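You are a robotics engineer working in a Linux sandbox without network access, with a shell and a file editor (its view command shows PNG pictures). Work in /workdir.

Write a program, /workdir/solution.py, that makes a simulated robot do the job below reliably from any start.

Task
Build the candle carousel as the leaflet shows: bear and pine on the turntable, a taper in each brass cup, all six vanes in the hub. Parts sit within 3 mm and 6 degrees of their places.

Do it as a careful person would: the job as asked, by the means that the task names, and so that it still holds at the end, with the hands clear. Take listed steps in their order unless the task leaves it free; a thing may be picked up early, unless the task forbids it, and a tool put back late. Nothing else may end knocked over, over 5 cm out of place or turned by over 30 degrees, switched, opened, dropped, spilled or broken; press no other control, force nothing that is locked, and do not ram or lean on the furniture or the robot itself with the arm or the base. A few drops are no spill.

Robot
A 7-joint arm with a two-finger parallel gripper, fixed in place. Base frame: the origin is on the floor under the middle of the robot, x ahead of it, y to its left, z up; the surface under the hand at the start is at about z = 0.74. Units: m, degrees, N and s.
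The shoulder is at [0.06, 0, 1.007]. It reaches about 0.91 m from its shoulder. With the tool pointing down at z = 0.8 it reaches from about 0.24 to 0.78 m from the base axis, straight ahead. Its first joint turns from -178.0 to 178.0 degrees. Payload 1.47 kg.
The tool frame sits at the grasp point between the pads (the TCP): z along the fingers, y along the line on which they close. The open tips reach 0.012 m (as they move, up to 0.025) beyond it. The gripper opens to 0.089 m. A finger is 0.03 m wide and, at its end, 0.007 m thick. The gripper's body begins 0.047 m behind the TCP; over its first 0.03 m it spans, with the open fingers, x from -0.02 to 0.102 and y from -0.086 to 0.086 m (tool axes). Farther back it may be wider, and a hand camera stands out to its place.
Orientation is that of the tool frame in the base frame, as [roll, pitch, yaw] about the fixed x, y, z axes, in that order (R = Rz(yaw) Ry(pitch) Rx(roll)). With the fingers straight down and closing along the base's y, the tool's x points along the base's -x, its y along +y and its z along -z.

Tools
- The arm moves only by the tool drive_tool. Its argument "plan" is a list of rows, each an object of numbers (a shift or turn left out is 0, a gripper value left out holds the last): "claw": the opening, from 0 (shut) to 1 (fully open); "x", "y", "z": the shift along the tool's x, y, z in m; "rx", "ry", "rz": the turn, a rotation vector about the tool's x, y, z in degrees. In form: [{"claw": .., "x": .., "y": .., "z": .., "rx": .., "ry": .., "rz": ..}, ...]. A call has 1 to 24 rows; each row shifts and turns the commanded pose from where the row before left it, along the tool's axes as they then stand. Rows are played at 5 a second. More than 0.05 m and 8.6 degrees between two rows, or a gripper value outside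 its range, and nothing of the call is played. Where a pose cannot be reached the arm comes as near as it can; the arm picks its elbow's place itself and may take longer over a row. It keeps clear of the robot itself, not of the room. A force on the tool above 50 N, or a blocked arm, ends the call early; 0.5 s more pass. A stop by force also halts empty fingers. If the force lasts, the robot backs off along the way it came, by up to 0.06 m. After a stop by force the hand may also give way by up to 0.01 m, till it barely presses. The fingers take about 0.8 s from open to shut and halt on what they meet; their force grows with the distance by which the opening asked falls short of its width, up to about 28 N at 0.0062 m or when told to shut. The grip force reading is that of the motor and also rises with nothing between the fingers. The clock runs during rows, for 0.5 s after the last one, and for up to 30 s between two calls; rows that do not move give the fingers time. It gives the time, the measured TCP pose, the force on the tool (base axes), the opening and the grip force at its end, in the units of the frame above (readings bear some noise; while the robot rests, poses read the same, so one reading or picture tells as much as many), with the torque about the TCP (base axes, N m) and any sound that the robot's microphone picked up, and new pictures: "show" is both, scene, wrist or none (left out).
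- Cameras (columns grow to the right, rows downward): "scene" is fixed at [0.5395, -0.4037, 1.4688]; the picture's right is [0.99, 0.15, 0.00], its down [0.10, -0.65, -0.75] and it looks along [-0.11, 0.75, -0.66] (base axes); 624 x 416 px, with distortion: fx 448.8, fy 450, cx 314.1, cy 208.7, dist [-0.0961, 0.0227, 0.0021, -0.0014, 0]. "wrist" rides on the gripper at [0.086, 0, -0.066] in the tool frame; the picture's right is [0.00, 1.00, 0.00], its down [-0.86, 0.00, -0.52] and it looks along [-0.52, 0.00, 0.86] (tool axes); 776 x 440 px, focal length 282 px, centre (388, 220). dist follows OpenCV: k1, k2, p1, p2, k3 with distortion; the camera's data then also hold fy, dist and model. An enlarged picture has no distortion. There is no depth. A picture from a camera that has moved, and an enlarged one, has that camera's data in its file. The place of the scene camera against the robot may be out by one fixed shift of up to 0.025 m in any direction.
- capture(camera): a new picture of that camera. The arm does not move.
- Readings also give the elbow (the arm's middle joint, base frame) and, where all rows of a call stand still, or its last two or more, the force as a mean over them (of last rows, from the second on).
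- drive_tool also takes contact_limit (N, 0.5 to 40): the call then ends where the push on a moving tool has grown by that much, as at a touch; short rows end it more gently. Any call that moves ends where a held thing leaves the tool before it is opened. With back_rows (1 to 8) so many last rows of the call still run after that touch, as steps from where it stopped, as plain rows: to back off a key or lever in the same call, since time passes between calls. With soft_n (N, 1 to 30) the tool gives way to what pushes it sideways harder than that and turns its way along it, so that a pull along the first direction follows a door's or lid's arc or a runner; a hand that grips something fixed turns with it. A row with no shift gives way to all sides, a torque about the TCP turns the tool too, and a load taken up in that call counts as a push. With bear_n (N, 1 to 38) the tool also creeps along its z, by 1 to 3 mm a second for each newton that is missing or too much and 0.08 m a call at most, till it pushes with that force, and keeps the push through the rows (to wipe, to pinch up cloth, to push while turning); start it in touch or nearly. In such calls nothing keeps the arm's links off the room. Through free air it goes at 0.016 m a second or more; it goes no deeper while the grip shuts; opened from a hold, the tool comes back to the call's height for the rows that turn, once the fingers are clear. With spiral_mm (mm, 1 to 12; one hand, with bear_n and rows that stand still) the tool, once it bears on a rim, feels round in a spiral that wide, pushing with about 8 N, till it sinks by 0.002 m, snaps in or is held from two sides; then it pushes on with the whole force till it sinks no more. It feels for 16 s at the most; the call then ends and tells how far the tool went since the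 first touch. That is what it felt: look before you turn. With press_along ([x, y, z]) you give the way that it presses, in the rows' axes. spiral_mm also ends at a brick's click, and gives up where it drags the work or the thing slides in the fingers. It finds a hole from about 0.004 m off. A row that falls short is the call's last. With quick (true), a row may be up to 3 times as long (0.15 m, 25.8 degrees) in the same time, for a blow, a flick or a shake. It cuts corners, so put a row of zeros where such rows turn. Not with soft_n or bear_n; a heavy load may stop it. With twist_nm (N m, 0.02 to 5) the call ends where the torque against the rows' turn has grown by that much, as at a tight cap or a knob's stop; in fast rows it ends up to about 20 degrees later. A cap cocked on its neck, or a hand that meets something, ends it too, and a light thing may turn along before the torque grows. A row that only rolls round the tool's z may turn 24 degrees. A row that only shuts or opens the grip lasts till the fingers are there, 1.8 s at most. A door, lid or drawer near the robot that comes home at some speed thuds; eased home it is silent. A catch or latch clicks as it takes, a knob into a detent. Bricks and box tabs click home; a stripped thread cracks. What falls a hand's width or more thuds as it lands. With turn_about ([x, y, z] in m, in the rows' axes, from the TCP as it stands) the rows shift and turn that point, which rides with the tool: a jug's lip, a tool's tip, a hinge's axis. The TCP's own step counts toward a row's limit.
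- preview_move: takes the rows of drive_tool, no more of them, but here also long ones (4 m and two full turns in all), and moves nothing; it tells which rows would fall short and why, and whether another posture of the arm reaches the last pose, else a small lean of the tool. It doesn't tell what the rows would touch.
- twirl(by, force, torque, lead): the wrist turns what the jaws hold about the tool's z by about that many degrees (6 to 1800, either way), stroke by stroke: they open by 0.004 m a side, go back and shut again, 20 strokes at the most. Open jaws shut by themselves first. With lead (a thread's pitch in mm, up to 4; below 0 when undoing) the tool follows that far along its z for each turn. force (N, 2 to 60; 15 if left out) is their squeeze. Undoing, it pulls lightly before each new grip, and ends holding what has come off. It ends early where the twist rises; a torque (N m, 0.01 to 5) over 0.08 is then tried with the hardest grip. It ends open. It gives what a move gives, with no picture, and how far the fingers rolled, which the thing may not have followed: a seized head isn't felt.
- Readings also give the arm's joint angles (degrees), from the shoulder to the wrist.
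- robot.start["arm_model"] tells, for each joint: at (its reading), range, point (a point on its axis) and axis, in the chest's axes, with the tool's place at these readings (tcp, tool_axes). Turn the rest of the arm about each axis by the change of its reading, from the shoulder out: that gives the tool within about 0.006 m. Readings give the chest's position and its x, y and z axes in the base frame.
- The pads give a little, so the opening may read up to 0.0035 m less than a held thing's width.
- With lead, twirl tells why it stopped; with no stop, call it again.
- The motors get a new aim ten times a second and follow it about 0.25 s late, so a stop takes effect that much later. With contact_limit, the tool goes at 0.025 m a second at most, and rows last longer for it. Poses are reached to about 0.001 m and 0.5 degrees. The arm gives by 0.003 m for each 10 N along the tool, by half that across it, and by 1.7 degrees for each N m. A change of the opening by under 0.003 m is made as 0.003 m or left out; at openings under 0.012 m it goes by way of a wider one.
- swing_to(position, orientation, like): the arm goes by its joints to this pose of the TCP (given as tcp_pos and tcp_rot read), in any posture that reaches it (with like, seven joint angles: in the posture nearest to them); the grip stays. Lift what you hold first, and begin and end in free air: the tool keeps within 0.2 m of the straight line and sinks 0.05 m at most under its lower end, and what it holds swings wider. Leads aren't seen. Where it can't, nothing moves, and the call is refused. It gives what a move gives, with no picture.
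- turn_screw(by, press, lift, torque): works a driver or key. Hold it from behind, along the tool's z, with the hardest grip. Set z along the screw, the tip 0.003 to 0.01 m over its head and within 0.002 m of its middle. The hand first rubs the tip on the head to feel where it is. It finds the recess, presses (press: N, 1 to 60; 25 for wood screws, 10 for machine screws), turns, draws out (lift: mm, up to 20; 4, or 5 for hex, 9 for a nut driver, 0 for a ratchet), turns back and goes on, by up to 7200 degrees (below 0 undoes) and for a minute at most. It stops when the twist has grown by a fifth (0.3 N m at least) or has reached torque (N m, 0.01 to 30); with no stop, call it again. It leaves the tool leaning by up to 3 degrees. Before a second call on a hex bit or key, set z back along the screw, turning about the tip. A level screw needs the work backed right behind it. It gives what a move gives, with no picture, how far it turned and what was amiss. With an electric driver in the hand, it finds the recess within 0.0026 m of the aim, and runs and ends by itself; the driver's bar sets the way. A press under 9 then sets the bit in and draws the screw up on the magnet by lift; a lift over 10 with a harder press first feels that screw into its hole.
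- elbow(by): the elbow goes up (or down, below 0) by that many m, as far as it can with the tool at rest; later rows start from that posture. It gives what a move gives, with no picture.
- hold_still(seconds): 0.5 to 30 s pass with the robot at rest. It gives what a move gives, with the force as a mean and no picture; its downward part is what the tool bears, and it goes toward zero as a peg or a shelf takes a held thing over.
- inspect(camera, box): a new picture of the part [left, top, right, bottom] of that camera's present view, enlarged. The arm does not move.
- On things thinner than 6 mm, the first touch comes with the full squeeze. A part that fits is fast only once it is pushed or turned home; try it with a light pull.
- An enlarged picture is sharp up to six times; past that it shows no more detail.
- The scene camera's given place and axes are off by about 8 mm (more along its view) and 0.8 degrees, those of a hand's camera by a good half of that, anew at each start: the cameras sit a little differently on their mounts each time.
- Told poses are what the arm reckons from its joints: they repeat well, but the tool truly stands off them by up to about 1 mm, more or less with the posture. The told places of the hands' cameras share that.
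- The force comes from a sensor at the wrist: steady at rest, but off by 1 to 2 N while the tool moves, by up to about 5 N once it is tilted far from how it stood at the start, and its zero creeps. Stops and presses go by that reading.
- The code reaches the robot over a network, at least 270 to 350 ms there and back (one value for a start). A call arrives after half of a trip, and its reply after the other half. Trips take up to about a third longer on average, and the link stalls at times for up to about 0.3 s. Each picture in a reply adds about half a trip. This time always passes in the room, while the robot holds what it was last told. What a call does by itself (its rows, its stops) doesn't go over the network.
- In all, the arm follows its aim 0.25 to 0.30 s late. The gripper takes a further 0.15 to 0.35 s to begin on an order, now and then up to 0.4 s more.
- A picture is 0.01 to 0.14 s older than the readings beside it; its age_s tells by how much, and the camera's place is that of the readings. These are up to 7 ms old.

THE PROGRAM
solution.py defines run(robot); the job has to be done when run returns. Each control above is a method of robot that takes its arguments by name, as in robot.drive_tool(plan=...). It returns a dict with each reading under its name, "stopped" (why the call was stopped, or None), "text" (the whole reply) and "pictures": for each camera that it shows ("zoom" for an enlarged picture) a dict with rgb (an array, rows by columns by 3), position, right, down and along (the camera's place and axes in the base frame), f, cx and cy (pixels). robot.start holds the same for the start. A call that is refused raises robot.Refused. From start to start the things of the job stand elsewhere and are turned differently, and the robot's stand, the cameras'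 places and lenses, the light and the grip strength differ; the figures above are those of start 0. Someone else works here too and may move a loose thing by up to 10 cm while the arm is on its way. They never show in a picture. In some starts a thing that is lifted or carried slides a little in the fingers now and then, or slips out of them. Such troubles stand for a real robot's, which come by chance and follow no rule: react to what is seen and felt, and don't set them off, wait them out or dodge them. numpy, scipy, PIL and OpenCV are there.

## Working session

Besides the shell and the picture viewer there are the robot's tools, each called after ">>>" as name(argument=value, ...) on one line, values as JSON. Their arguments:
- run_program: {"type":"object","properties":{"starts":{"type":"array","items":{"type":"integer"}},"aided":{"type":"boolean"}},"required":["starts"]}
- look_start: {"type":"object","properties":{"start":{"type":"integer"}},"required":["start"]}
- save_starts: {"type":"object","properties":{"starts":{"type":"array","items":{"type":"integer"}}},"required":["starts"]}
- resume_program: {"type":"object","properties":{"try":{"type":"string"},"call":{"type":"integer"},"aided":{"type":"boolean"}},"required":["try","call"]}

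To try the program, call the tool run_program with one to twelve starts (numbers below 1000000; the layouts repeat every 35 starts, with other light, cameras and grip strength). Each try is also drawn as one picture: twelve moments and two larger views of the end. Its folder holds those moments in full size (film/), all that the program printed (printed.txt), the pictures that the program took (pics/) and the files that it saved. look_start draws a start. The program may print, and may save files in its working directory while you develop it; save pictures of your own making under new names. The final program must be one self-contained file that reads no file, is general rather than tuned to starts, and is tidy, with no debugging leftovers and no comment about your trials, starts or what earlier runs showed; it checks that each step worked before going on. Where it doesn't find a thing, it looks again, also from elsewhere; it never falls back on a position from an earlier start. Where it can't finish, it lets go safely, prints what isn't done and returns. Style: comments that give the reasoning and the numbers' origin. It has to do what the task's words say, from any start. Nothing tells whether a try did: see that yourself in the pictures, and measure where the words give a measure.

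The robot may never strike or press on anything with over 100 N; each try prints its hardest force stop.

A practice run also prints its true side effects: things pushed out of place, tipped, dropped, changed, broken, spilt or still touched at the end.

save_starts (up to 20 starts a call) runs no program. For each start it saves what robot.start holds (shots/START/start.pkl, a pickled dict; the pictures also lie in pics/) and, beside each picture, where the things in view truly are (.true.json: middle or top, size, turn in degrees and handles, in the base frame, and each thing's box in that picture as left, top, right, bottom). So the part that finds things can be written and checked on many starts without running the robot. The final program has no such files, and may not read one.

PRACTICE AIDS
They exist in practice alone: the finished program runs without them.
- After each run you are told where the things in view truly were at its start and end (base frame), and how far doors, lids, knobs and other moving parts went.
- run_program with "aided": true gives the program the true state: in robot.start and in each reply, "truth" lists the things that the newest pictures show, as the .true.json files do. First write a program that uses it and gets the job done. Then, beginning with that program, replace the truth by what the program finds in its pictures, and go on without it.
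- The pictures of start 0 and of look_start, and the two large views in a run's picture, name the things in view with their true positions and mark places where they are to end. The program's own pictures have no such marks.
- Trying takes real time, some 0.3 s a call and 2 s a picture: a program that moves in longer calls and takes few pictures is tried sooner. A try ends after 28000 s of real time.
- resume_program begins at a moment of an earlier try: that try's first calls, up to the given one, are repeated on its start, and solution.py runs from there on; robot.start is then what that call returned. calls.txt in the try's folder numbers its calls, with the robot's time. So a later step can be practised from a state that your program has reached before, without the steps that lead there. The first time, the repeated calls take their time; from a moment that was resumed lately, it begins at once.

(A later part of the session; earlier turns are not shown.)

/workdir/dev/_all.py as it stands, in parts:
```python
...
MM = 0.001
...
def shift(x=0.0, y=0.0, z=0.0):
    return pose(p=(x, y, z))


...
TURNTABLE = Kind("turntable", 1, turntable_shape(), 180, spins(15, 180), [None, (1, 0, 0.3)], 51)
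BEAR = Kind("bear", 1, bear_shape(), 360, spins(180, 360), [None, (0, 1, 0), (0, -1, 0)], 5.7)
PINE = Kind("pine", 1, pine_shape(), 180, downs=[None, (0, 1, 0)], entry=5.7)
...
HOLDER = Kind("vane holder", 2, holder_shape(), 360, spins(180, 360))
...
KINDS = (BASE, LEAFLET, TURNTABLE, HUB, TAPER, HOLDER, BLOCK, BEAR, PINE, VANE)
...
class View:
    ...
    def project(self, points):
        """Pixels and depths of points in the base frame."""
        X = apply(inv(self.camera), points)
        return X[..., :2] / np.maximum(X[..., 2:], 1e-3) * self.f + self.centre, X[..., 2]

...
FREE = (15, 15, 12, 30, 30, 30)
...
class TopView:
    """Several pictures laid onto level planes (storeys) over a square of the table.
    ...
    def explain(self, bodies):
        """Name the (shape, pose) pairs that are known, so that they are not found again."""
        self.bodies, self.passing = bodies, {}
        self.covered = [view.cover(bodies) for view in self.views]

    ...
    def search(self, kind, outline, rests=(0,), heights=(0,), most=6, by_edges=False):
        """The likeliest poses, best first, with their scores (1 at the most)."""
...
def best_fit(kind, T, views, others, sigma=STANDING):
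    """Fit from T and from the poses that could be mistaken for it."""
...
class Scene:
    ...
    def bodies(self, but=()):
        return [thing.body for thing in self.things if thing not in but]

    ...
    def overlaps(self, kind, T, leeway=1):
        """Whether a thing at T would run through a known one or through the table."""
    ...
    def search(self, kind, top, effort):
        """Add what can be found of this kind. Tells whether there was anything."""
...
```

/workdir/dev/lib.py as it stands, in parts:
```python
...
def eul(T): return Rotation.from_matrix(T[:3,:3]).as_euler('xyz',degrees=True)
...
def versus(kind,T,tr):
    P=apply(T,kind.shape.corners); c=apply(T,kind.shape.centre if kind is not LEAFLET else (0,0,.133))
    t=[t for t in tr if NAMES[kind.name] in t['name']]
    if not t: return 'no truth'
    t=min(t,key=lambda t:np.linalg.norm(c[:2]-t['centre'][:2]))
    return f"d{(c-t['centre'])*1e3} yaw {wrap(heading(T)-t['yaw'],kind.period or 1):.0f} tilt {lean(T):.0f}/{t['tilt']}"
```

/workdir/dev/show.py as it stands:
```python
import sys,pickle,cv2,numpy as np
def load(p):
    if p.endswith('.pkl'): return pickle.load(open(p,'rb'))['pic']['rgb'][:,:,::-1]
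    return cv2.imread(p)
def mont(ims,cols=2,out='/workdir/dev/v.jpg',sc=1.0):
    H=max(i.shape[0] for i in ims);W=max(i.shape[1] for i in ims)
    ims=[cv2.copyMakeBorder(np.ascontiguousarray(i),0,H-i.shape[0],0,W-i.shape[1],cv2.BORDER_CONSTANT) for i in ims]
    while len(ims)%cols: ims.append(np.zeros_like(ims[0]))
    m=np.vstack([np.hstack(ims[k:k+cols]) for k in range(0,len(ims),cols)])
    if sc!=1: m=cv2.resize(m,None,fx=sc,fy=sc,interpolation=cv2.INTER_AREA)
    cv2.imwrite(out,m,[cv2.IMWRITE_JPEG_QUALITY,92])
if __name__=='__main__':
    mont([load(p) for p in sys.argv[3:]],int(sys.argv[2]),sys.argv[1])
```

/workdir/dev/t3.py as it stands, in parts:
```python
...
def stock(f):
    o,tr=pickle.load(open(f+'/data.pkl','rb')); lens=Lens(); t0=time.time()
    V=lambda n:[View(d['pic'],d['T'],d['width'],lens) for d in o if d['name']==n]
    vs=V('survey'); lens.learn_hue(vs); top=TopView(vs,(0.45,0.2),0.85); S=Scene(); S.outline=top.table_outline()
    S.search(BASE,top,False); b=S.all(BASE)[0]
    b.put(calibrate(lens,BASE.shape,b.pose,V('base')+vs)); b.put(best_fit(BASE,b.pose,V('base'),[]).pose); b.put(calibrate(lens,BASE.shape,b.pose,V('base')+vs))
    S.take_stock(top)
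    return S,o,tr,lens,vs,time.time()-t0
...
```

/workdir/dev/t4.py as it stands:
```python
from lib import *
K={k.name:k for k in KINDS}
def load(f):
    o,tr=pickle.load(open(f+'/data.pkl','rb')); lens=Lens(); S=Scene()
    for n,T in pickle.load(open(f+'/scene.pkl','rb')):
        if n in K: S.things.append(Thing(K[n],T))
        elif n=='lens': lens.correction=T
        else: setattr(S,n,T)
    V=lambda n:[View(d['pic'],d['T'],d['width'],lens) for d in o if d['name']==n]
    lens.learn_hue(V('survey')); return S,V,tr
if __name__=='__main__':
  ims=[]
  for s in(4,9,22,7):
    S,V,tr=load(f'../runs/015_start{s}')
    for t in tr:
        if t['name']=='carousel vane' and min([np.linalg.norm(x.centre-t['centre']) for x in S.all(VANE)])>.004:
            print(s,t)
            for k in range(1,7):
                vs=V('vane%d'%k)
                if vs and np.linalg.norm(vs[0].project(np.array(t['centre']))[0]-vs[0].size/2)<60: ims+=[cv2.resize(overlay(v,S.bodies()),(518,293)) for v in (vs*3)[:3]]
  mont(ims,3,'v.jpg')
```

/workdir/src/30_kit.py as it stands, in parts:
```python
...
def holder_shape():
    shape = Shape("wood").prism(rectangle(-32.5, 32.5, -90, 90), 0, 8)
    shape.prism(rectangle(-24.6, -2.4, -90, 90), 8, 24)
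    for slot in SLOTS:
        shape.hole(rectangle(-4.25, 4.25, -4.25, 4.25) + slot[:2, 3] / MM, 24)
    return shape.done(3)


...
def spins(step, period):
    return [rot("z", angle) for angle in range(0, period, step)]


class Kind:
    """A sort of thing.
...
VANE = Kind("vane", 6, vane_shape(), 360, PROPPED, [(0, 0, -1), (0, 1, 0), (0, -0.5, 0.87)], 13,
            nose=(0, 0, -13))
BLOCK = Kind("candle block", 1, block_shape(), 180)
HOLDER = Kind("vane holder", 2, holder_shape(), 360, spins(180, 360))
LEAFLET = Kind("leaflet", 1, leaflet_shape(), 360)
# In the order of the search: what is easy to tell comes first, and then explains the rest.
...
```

```bash
cd /workdir/dev; cat > t5.py <<'E'
from lib import *
from t4 import load
for f,kind in (('014_start33',TURNTABLE),('015_start2',BEAR),('015_start12',HOLDER),('015_start16',PINE)):
    S,V,tr=load('../runs/'+f); vs=V('survey'); top=TopView(vs,(0.45,0.2),0.85)
    S.things=[t for t in S.things if t.kind in KINDS[:KINDS.index(kind)]]
    top.explain(S.bodies()); t0=time.time()
    for s,T in top.search(kind,S.outline,most=4): print(kind.name,round(s,2),versus(kind,T,tr),S.overlaps(kind,T,2),S.overlaps(kind,T), round(best_fit(kind,T,vs,S.bodies()).support,2))
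E
python3 t5.py
```

```text
turntable 0.96 d[1.4 2.  0.5] yaw -26 tilt 0/0 False False 0.68
turntable 0.96 d[3.1 0.5 0.5] yaw 16 tilt 0/0 False False 0.67
turntable 0.96 d[ 3.  -0.5  0.5] yaw 70 tilt 0/0 False False 0.68
turntable 0.95 d[ 0.7 -1.   0.5] yaw -62 tilt 0/0 False False 0.67
bear 0.57 d[0.  1.8 0. ] yaw -1 tilt 0/0 False False 0.51
bear 0.53 d[ 1.  -6.8  0. ] yaw 179 tilt 0/0 False False 0.52
bear 0.44 d[-0.2 -3.8  0. ] yaw -145 tilt 0/0 False False 0.52
bear 0.42 d[-1.8  1.8  0. ] yaw 35 tilt 0/0 False False 0.52
vane holder 0.92 d[0.6 2.1 0. ] yaw 3 tilt 0/0 False False 0.82
vane holder 0.91 d[ 0.4 -0.1  0. ] yaw 3 tilt 0/0 False False 0.7
vane holder 0.91 d[ 174.6 -204.9    0. ] yaw 3 tilt 0/0 False False 0.22
vane holder 0.9 d[ 0.4 -0.1  0. ] yaw -177 tilt 0/0 False False 0.82
pine 0.59 d[ 1.  -0.8  0. ] yaw 13 tilt 0/0 False False 0.67
pine 0.52 d[ 1.7 -1.   0. ] yaw -23 tilt 0/0 False False 0.65
pine 0.47 d[ 0.3 -1.   0. ] yaw 49 tilt 0/0 False False 0.67
pine 0.45 d[-0.9 -1.6  0. ] yaw -59 tilt 0/0 False False 0.31
```

```bash
cd /workdir/dev; sed -i 's/    S.take_stock(top)/    S.take_stock(TopView(vs,(0.45,0.2),0.85))/' t3.py; export OMP_NUM_THREADS=1; python3 t3.py ../runs/014_start33 ../runs/015_start{4,9,22,2} > a.txt 2>&1 &  python3 t3.py ../runs/015_start{5,7,12,16,30} >b.txt 2>&1; wait; cat a.txt b.txt | awk '/start7 /{s=1;print;next} /start12/{s=0} !s'
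```

```text
../runs/014_start33 24 s missing [] strangers 0 [] supports bas0 lea0 tur68 hub74 tap51 tap50 tap49 van75 van76 can70 bea57 pin60 van83 van80 van80 van80 van78 van75
../runs/015_start4 43 s missing ['vane'] strangers 50 [[8.0, 2.0], [8.0, 3.0], [9.0, 5.0], [9.0, 6.0]] supports bas0 lea0 tur66 hub68 tap63 tap52 tap45 van69 van49 can75 bea55 pin52 van85 van78 van77 van75 van73
     vane holder 0.49 d[-13.5  -0.1  -0.1] yaw 1 tilt 0/0
../runs/015_start9 48 s missing ['vane'] strangers 0 [] supports bas0 lea0 tur70 hub76 tap54 tap52 tap52 van71 van75 can81 bea55 pin53 van85 van83 van80 van71 van75
../runs/015_start22 31 s missing [] strangers 0 [] supports bas0 lea0 tur68 hub78 tap55 tap54 tap52 van79 van59 can83 bea57 pin61 van82 van81 van79 van78 van72 van76
     vane holder 0.59 d[-10.2 -10.5  -0.1] yaw -0 tilt 0/0
../runs/015_start2 22 s missing [] strangers 0 [] supports bas0 lea0 tur74 hub80 tap53 tap51 tap51 van69 van77 can78 bea52 pin61 van88 van79 van79 van78 van78 van75
../runs/015_start5 21 s missing [] strangers 0 [] supports bas0 lea0 tur69 hub74 tap55 tap52 tap51 van77 van73 can77 bea54 pin58 van80 van80 van78 van77 van76 van74
../runs/015_start7 44 s missing ['vane'] strangers 0 [] supports bas0 lea0 tur60 hub63 tap45 tap44 tap41 van59 van50 can70 bea47 pin52 van74 van71 van69 van68 van62
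../runs/015_start12 43 s missing [] strangers 0 [] supports bas0 lea0 tur70 hub73 tap54 tap53 tap50 van82 van70 can78 bea54 pin56 van82 van81 van80 van76 van76 van59
     vane 0.59 d[ 4.6 -2.3  8.7] yaw -5 tilt 90/101
../runs/015_start16 23 s missing [] strangers 0 [] supports bas0 lea0 tur68 hub76 tap49 tap49 tap44 van76 van72 can76 bea57 pin67 van85 van83 van82 van81 van81 van78
../runs/015_start30 35 s missing [] strangers 0 [] supports bas0 lea0 tur67 hub70 tap53 tap53 tap52 van75 van74 can71 bea54 pin54 van83 van77 van77 van77 van72 van76
     turntable 0.67 d[-2.1  2.   0.5] yaw 2 tilt 0/0
     bear 0.54 d[-1.5  2.2  0.1] yaw 1 tilt 0/0
     pine 0.54 d[-1.5  2.4 -0.2] yaw 2 tilt 0/0
     vane 0.77 d[-0.5  2.6  0.5] yaw 1 tilt 35/33
     vane 0.72 d[-0.8  1.9 -0.7] yaw -0 tilt 36/33
```

```bash
cd /workdir && python3 - <<'E'
s=open('src/30_kit.py').read()
s=s.replace('''HOLDER = Kind("vane holder", 2, holder_shape(), 360, spins(180, 360))''','''HOLDER = Kind("vane holder", 2, holder_shape(), 360,
              [spin @ shift(y=y * MM) for spin in spins(180, 360) for y in (0, -14, 14)])''')
open('src/30_kit.py','w').write(s)
E
cd dev; cat > t5.py <<'E'
from lib import *
from t4 import load
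for s in map(int,sys.argv[1:]):
    S,V,tr=load(f'../runs/015_start{s}')
    for t in tr:
        if t['name']=='carousel vane' and abs(t['tilt']-5)>1 and abs(t['tilt']-33)>1:
            for k in range(1,7):
                vs=V('vane%d'%k)
                if vs and np.linalg.norm(vs[0].project(np.array(t['centre']))[0]-vs[0].size/2)<60:
                    keep=list(S.things); S.things=[x for x in keep if x.kind is not VANE or np.linalg.norm(x.centre-t['centre'])>.02]
                    t0=time.time(); top=TopView(vs,t['centre'],0.16); top.explain(S.bodies()); print(s,t['tilt'],len(vs),'views')
                    for sc,T in top.search(VANE,S.outline,(0,),(0,.012,.022),3,True):
                        F=best_fit(VANE,T,vs,S.bodies(),FREE); print('   ',round(sc,2),versus(VANE,T,tr),'->',round(F.support,2),versus(VANE,F.pose,tr),eul(F.pose)[:2],round(time.time()-t0,1))
                    S.things=keep
E
export OMP_NUM_THREADS=1; python3 t5.py 4 9 7 > a.txt 2>&1 &  python3 t5.py 22 12 16 30 2 >b.txt 2>&1; wait; cat a.txt b.txt
```

```text
4 31 2 views
    1.1 d[-1.5  0.4 -3.9] yaw -1 tilt 33/31 -> 0.9 d[-0.5  1.1  1.3] yaw 1 tilt 31/31 [-31.    4.9] 0.4
    0.75 d[ 4.5 -2.6 18.1] yaw -1 tilt 33/31 -> 0.9 d[-0.5  1.1  1.5] yaw 0 tilt 31/31 [-30.9   5.2] 0.5
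    0.73 d[ -8.9 -46.6  -3.9] yaw 17 tilt 33/31 -> 0.37 d[-10.7 -49.3 -12.7] yaw 20 tilt 21/31 [-20.5  -2.3] 1.3
4 2 2 views
    0.83 d[-3.   2.3  3.1] yaw -4 tilt 33/2 -> 0.91 d[-0.8  1.2  0.8] yaw 0 tilt 2/2 [-2.3 -0.1] 0.5
    0.73 d[ 16.7 -17.6   3.1] yaw -178 tilt 33/2 -> 0.38 d[ 15.1 -12.3   4.1] yaw 177 tilt 34/2 [-15.5  30.2] 1.2
    0.64 d[ 8.6 -1.4 -8.9] yaw 152 tilt 33/2 -> 0.32 d[ 9.1 -1.6 -9.5] yaw 164 tilt 26/2 [-23.6 -10.7] 1.9
4 31 2 views
    1.12 d[-1.2 -0.4 -3.9] yaw 4 tilt 33/31 -> 0.91 d[ 0.1 -0.6  0.6] yaw -0 tilt 32/31 [-31.2   4.7] 0.4
    0.83 d[ 7.8  2.6 18.1] yaw 4 tilt 33/31 -> 0.5 d[ 4.7  3.1 10.8] yaw -0 tilt 32/31 [-32.    4.9] 1.2
    0.66 d[12.9 42.4 -3.9] yaw -14 tilt 33/31 -> 0.35 d[  8.6  41.9 -13.9] yaw -16 tilt 55/31 [-54.7   9.4] 1.9
9 1 2 views
    0.85 d[-1.5  0.4 -9.9] yaw -1 tilt 33/1 -> 0.92 d[ 0.8 -0.3 -0.7] yaw -0 tilt 1/1 [-0.9 -0.9] 0.5
    0.8 d[ 2.8 -0.3 12.1] yaw -7 tilt 33/1 -> 0.92 d[ 0.8 -0.3 -0.7] yaw -0 tilt 1/1 [-0.9 -0.9] 1.0
    0.71 d[25.  -5.9  2.1] yaw -175 tilt 33/1 -> 0.37 d[21.5 -2.9  4.2] yaw 176 tilt 36/1 [-25.9  26.3] 1.8
9 29 2 views
    1.14 d[-0.4 -1.4 -1.9] yaw -0 tilt 33/29 -> 0.91 d[ 0.1 -0.4 -0.5] yaw 0 tilt 28/29 [-26.6  10.3] 0.4
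    0.69 d[ 2.6 10.6 20.1] yaw -0 tilt 33/29 -> 0.48 d[1.8 2.4 5.5] yaw 7 tilt 24/29 [-23.7  -4.4] 1.2
    0.58 d[-2.6  5.5 -1.9] yaw 156 tilt 33/29 -> 0.22 d[-0.2 10.7 -0.8] yaw 169 tilt 59/29 [-55.5 -24. ] 2.0
9 31 2 views
    1.14 d[ 1.4 -2.1 -3.9] yaw -1 tilt 33/31 -> 0.9 d[ 1.2 -1.1  0.1] yaw 0 tilt 32/31 [-31.3   4.7] 0.4
    0.75 d[ 4.4  8.4 18.1] yaw 5 tilt 33/31 -> 0.56 d[1.3 0.6 3.5] yaw 3 tilt 36/31 [-34.9   8.8] 1.2
    0.67 d[10.9 20.9 -3.9] yaw -31 tilt 33/31 -> 0.31 d[ 9.  21.1 -1.6] yaw -30 tilt 25/31 [-21.3  12.6] 1.9
7 19 2 views
    0.99 d[-0.   2.3 -3.9] yaw -3 tilt 33/19 -> 0.81 d[0.9 3.  0.9] yaw -0 tilt 18/19 [-17.1   6.7] 0.4
    0.74 d[ 9.   5.3 18.1] yaw -3 tilt 33/19 -> 0.81 d[1.1 3.  0.9] yaw -0 tilt 19/19 [-17.3   6.8] 0.9
    0.58 d[-11.  -34.3   8.1] yaw 177 tilt 33/19 -> 0.59 d[-14.4 -36.2  -0.6] yaw -180 tilt 7/19 [-6.4  1.4] 1.5
22 29 2 views
    1.09 d[-1.3 -3.  -4.9] yaw 2 tilt 33/29 -> 0.91 d[ 0.5 -1.1 -0.2] yaw -0 tilt 28/29 [-27.5   5. ] 0.5
    0.71 d[  9.4 -23.9  -4.9] yaw -28 tilt 33/29 -> 0.44 d[ 10.1 -23.3  -0.9] yaw -28 tilt 20/29 [-19.1   5.4] 1.1
    0.68 d[ 25.1 -13.1  -4.9] yaw -172 tilt 33/29 -> 0.61 d[ 35.  -10.6   1.8] yaw -177 tilt 21/29 [-20.7  -0.1] 1.8
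22 41 2 views
    1.09 d[-0.2 -1.4 -0.9] yaw -3 tilt 33/41 -> 0.86 d[-0.2 -1.   0.4] yaw 0 tilt 40/41 [-39.6   6.9] 0.4
    0.74 d[ 5.8  4.6 21.1] yaw -3 tilt 33/41 -> 0.83 d[-0.3 -0.7  1.5] yaw -0 tilt 40/41 [-39.4   8. ] 0.5
    0.66 d[  2.1 -22.9  21.1] yaw -27 tilt 33/41 -> 0.3 d[ -0.8 -19.8  16.6] yaw -24 tilt 8/41 [-7.9  2.9] 1.3
12 101 2 views
    0.59 d[ -9.  -14.4  -6.9] yaw 34 tilt 33/101 -> 0.31 d[-3.2 -6.7  7.4] yaw 18 tilt 57/101 [-56.8  10.4] 1.2
    0.52 d[ 5.4  5.6 -6.9] yaw -8 tilt 33/101 -> 0.36 d[ 5.5 -0.4  3.3] yaw -6 tilt 78/101 [-77.9 -10.5] 2.0
    0.48 d[ -0.  -17.4  15.1] yaw 34 tilt 33/101 -> 0.28 d[  1.  -15.5  14.7] yaw 24 tilt 61/101 [-57.5  24.9] 2.9
16 22 2 views
    1.05 d[ 0.4  0.1 -1.9] yaw 3 tilt 33/22 -> 0.86 d[ 0.6 -0.4 -0.2] yaw -0 tilt 21/22 [-19.3   8.4] 0.4
    0.69 d[ 3.4  9.1 20.1] yaw 3 tilt 33/22 -> 0.44 d[ 6.1  8.8 17.1] yaw 10 tilt 25/22 [-21.7 -12.5] 1.2
    0.59 d[-10.3  21.   -1.9] yaw 33 tilt 33/22 -> 0.36 d[-6.6 19.7 -1.8] yaw 28 tilt 65/22 [-63.1  18.9] 1.9
16 45 3 views
    1.2 d[ 0.4 -0.  -1.9] yaw 1 tilt 33/45 -> 0.89 d[ 0.2 -0.1  0.2] yaw 1 tilt 45/45 [-45.    5.5] 0.5
    1.04 d[ 0.4 -0.  20.1] yaw 1 tilt 33/45 -> 0.9 d[ 0.2 -0.1  0.4] yaw 0 tilt 45/45 [-45.1   5.8] 0.6
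    0.7 d[-8.  20.4 10.1] yaw -29 tilt 33/45 -> 0.31 d[-8.8 21.8  7. ] yaw -27 tilt 33/45 [-32.6  -3.3] 1.5
30 90 2 views
    0.66 d[ 3.6  1.7 -5.9] yaw -8 tilt 33/90 -> 0.44 d[  1.4   2.1 -19. ] yaw -5 tilt 13/90 [ 1.  12.6] 1.1
    0.57 d[52.4 42.9 -5.9] yaw 46 tilt 33/90 -> 0.44 d[52.  43.8 -8.8] yaw 37 tilt 39/90 [-38.8   3.6] 1.8
    0.54 d[56.8 49.6  6.1] yaw -140 tilt 33/90 -> 0.38 d[56.1 53.6  2.9] yaw -140 tilt 9/90 [4.2 7.7] 2.5
2 21 2 views
    1.1 d[-1.3 -0.  -1.9] yaw 2 tilt 33/21 -> 0.89 d[-0.5  0.1  0.2] yaw 0 tilt 20/21 [-18.5   8.4] 0.4
    0.74 d[ 1.7  9.  20.1] yaw 2 tilt 33/21 -> 0.46 d[2.9 6.1 8.6] yaw 3 tilt 18/21 [-18.2  -2.3] 1.2
    0.69 d[-24.7  13.   -1.9] yaw -178 tilt 33/21 -> 0.29 d[-24.7  13.1   3.9] yaw -174 tilt 32/21 [-29.5 -11.7] 1.9
```

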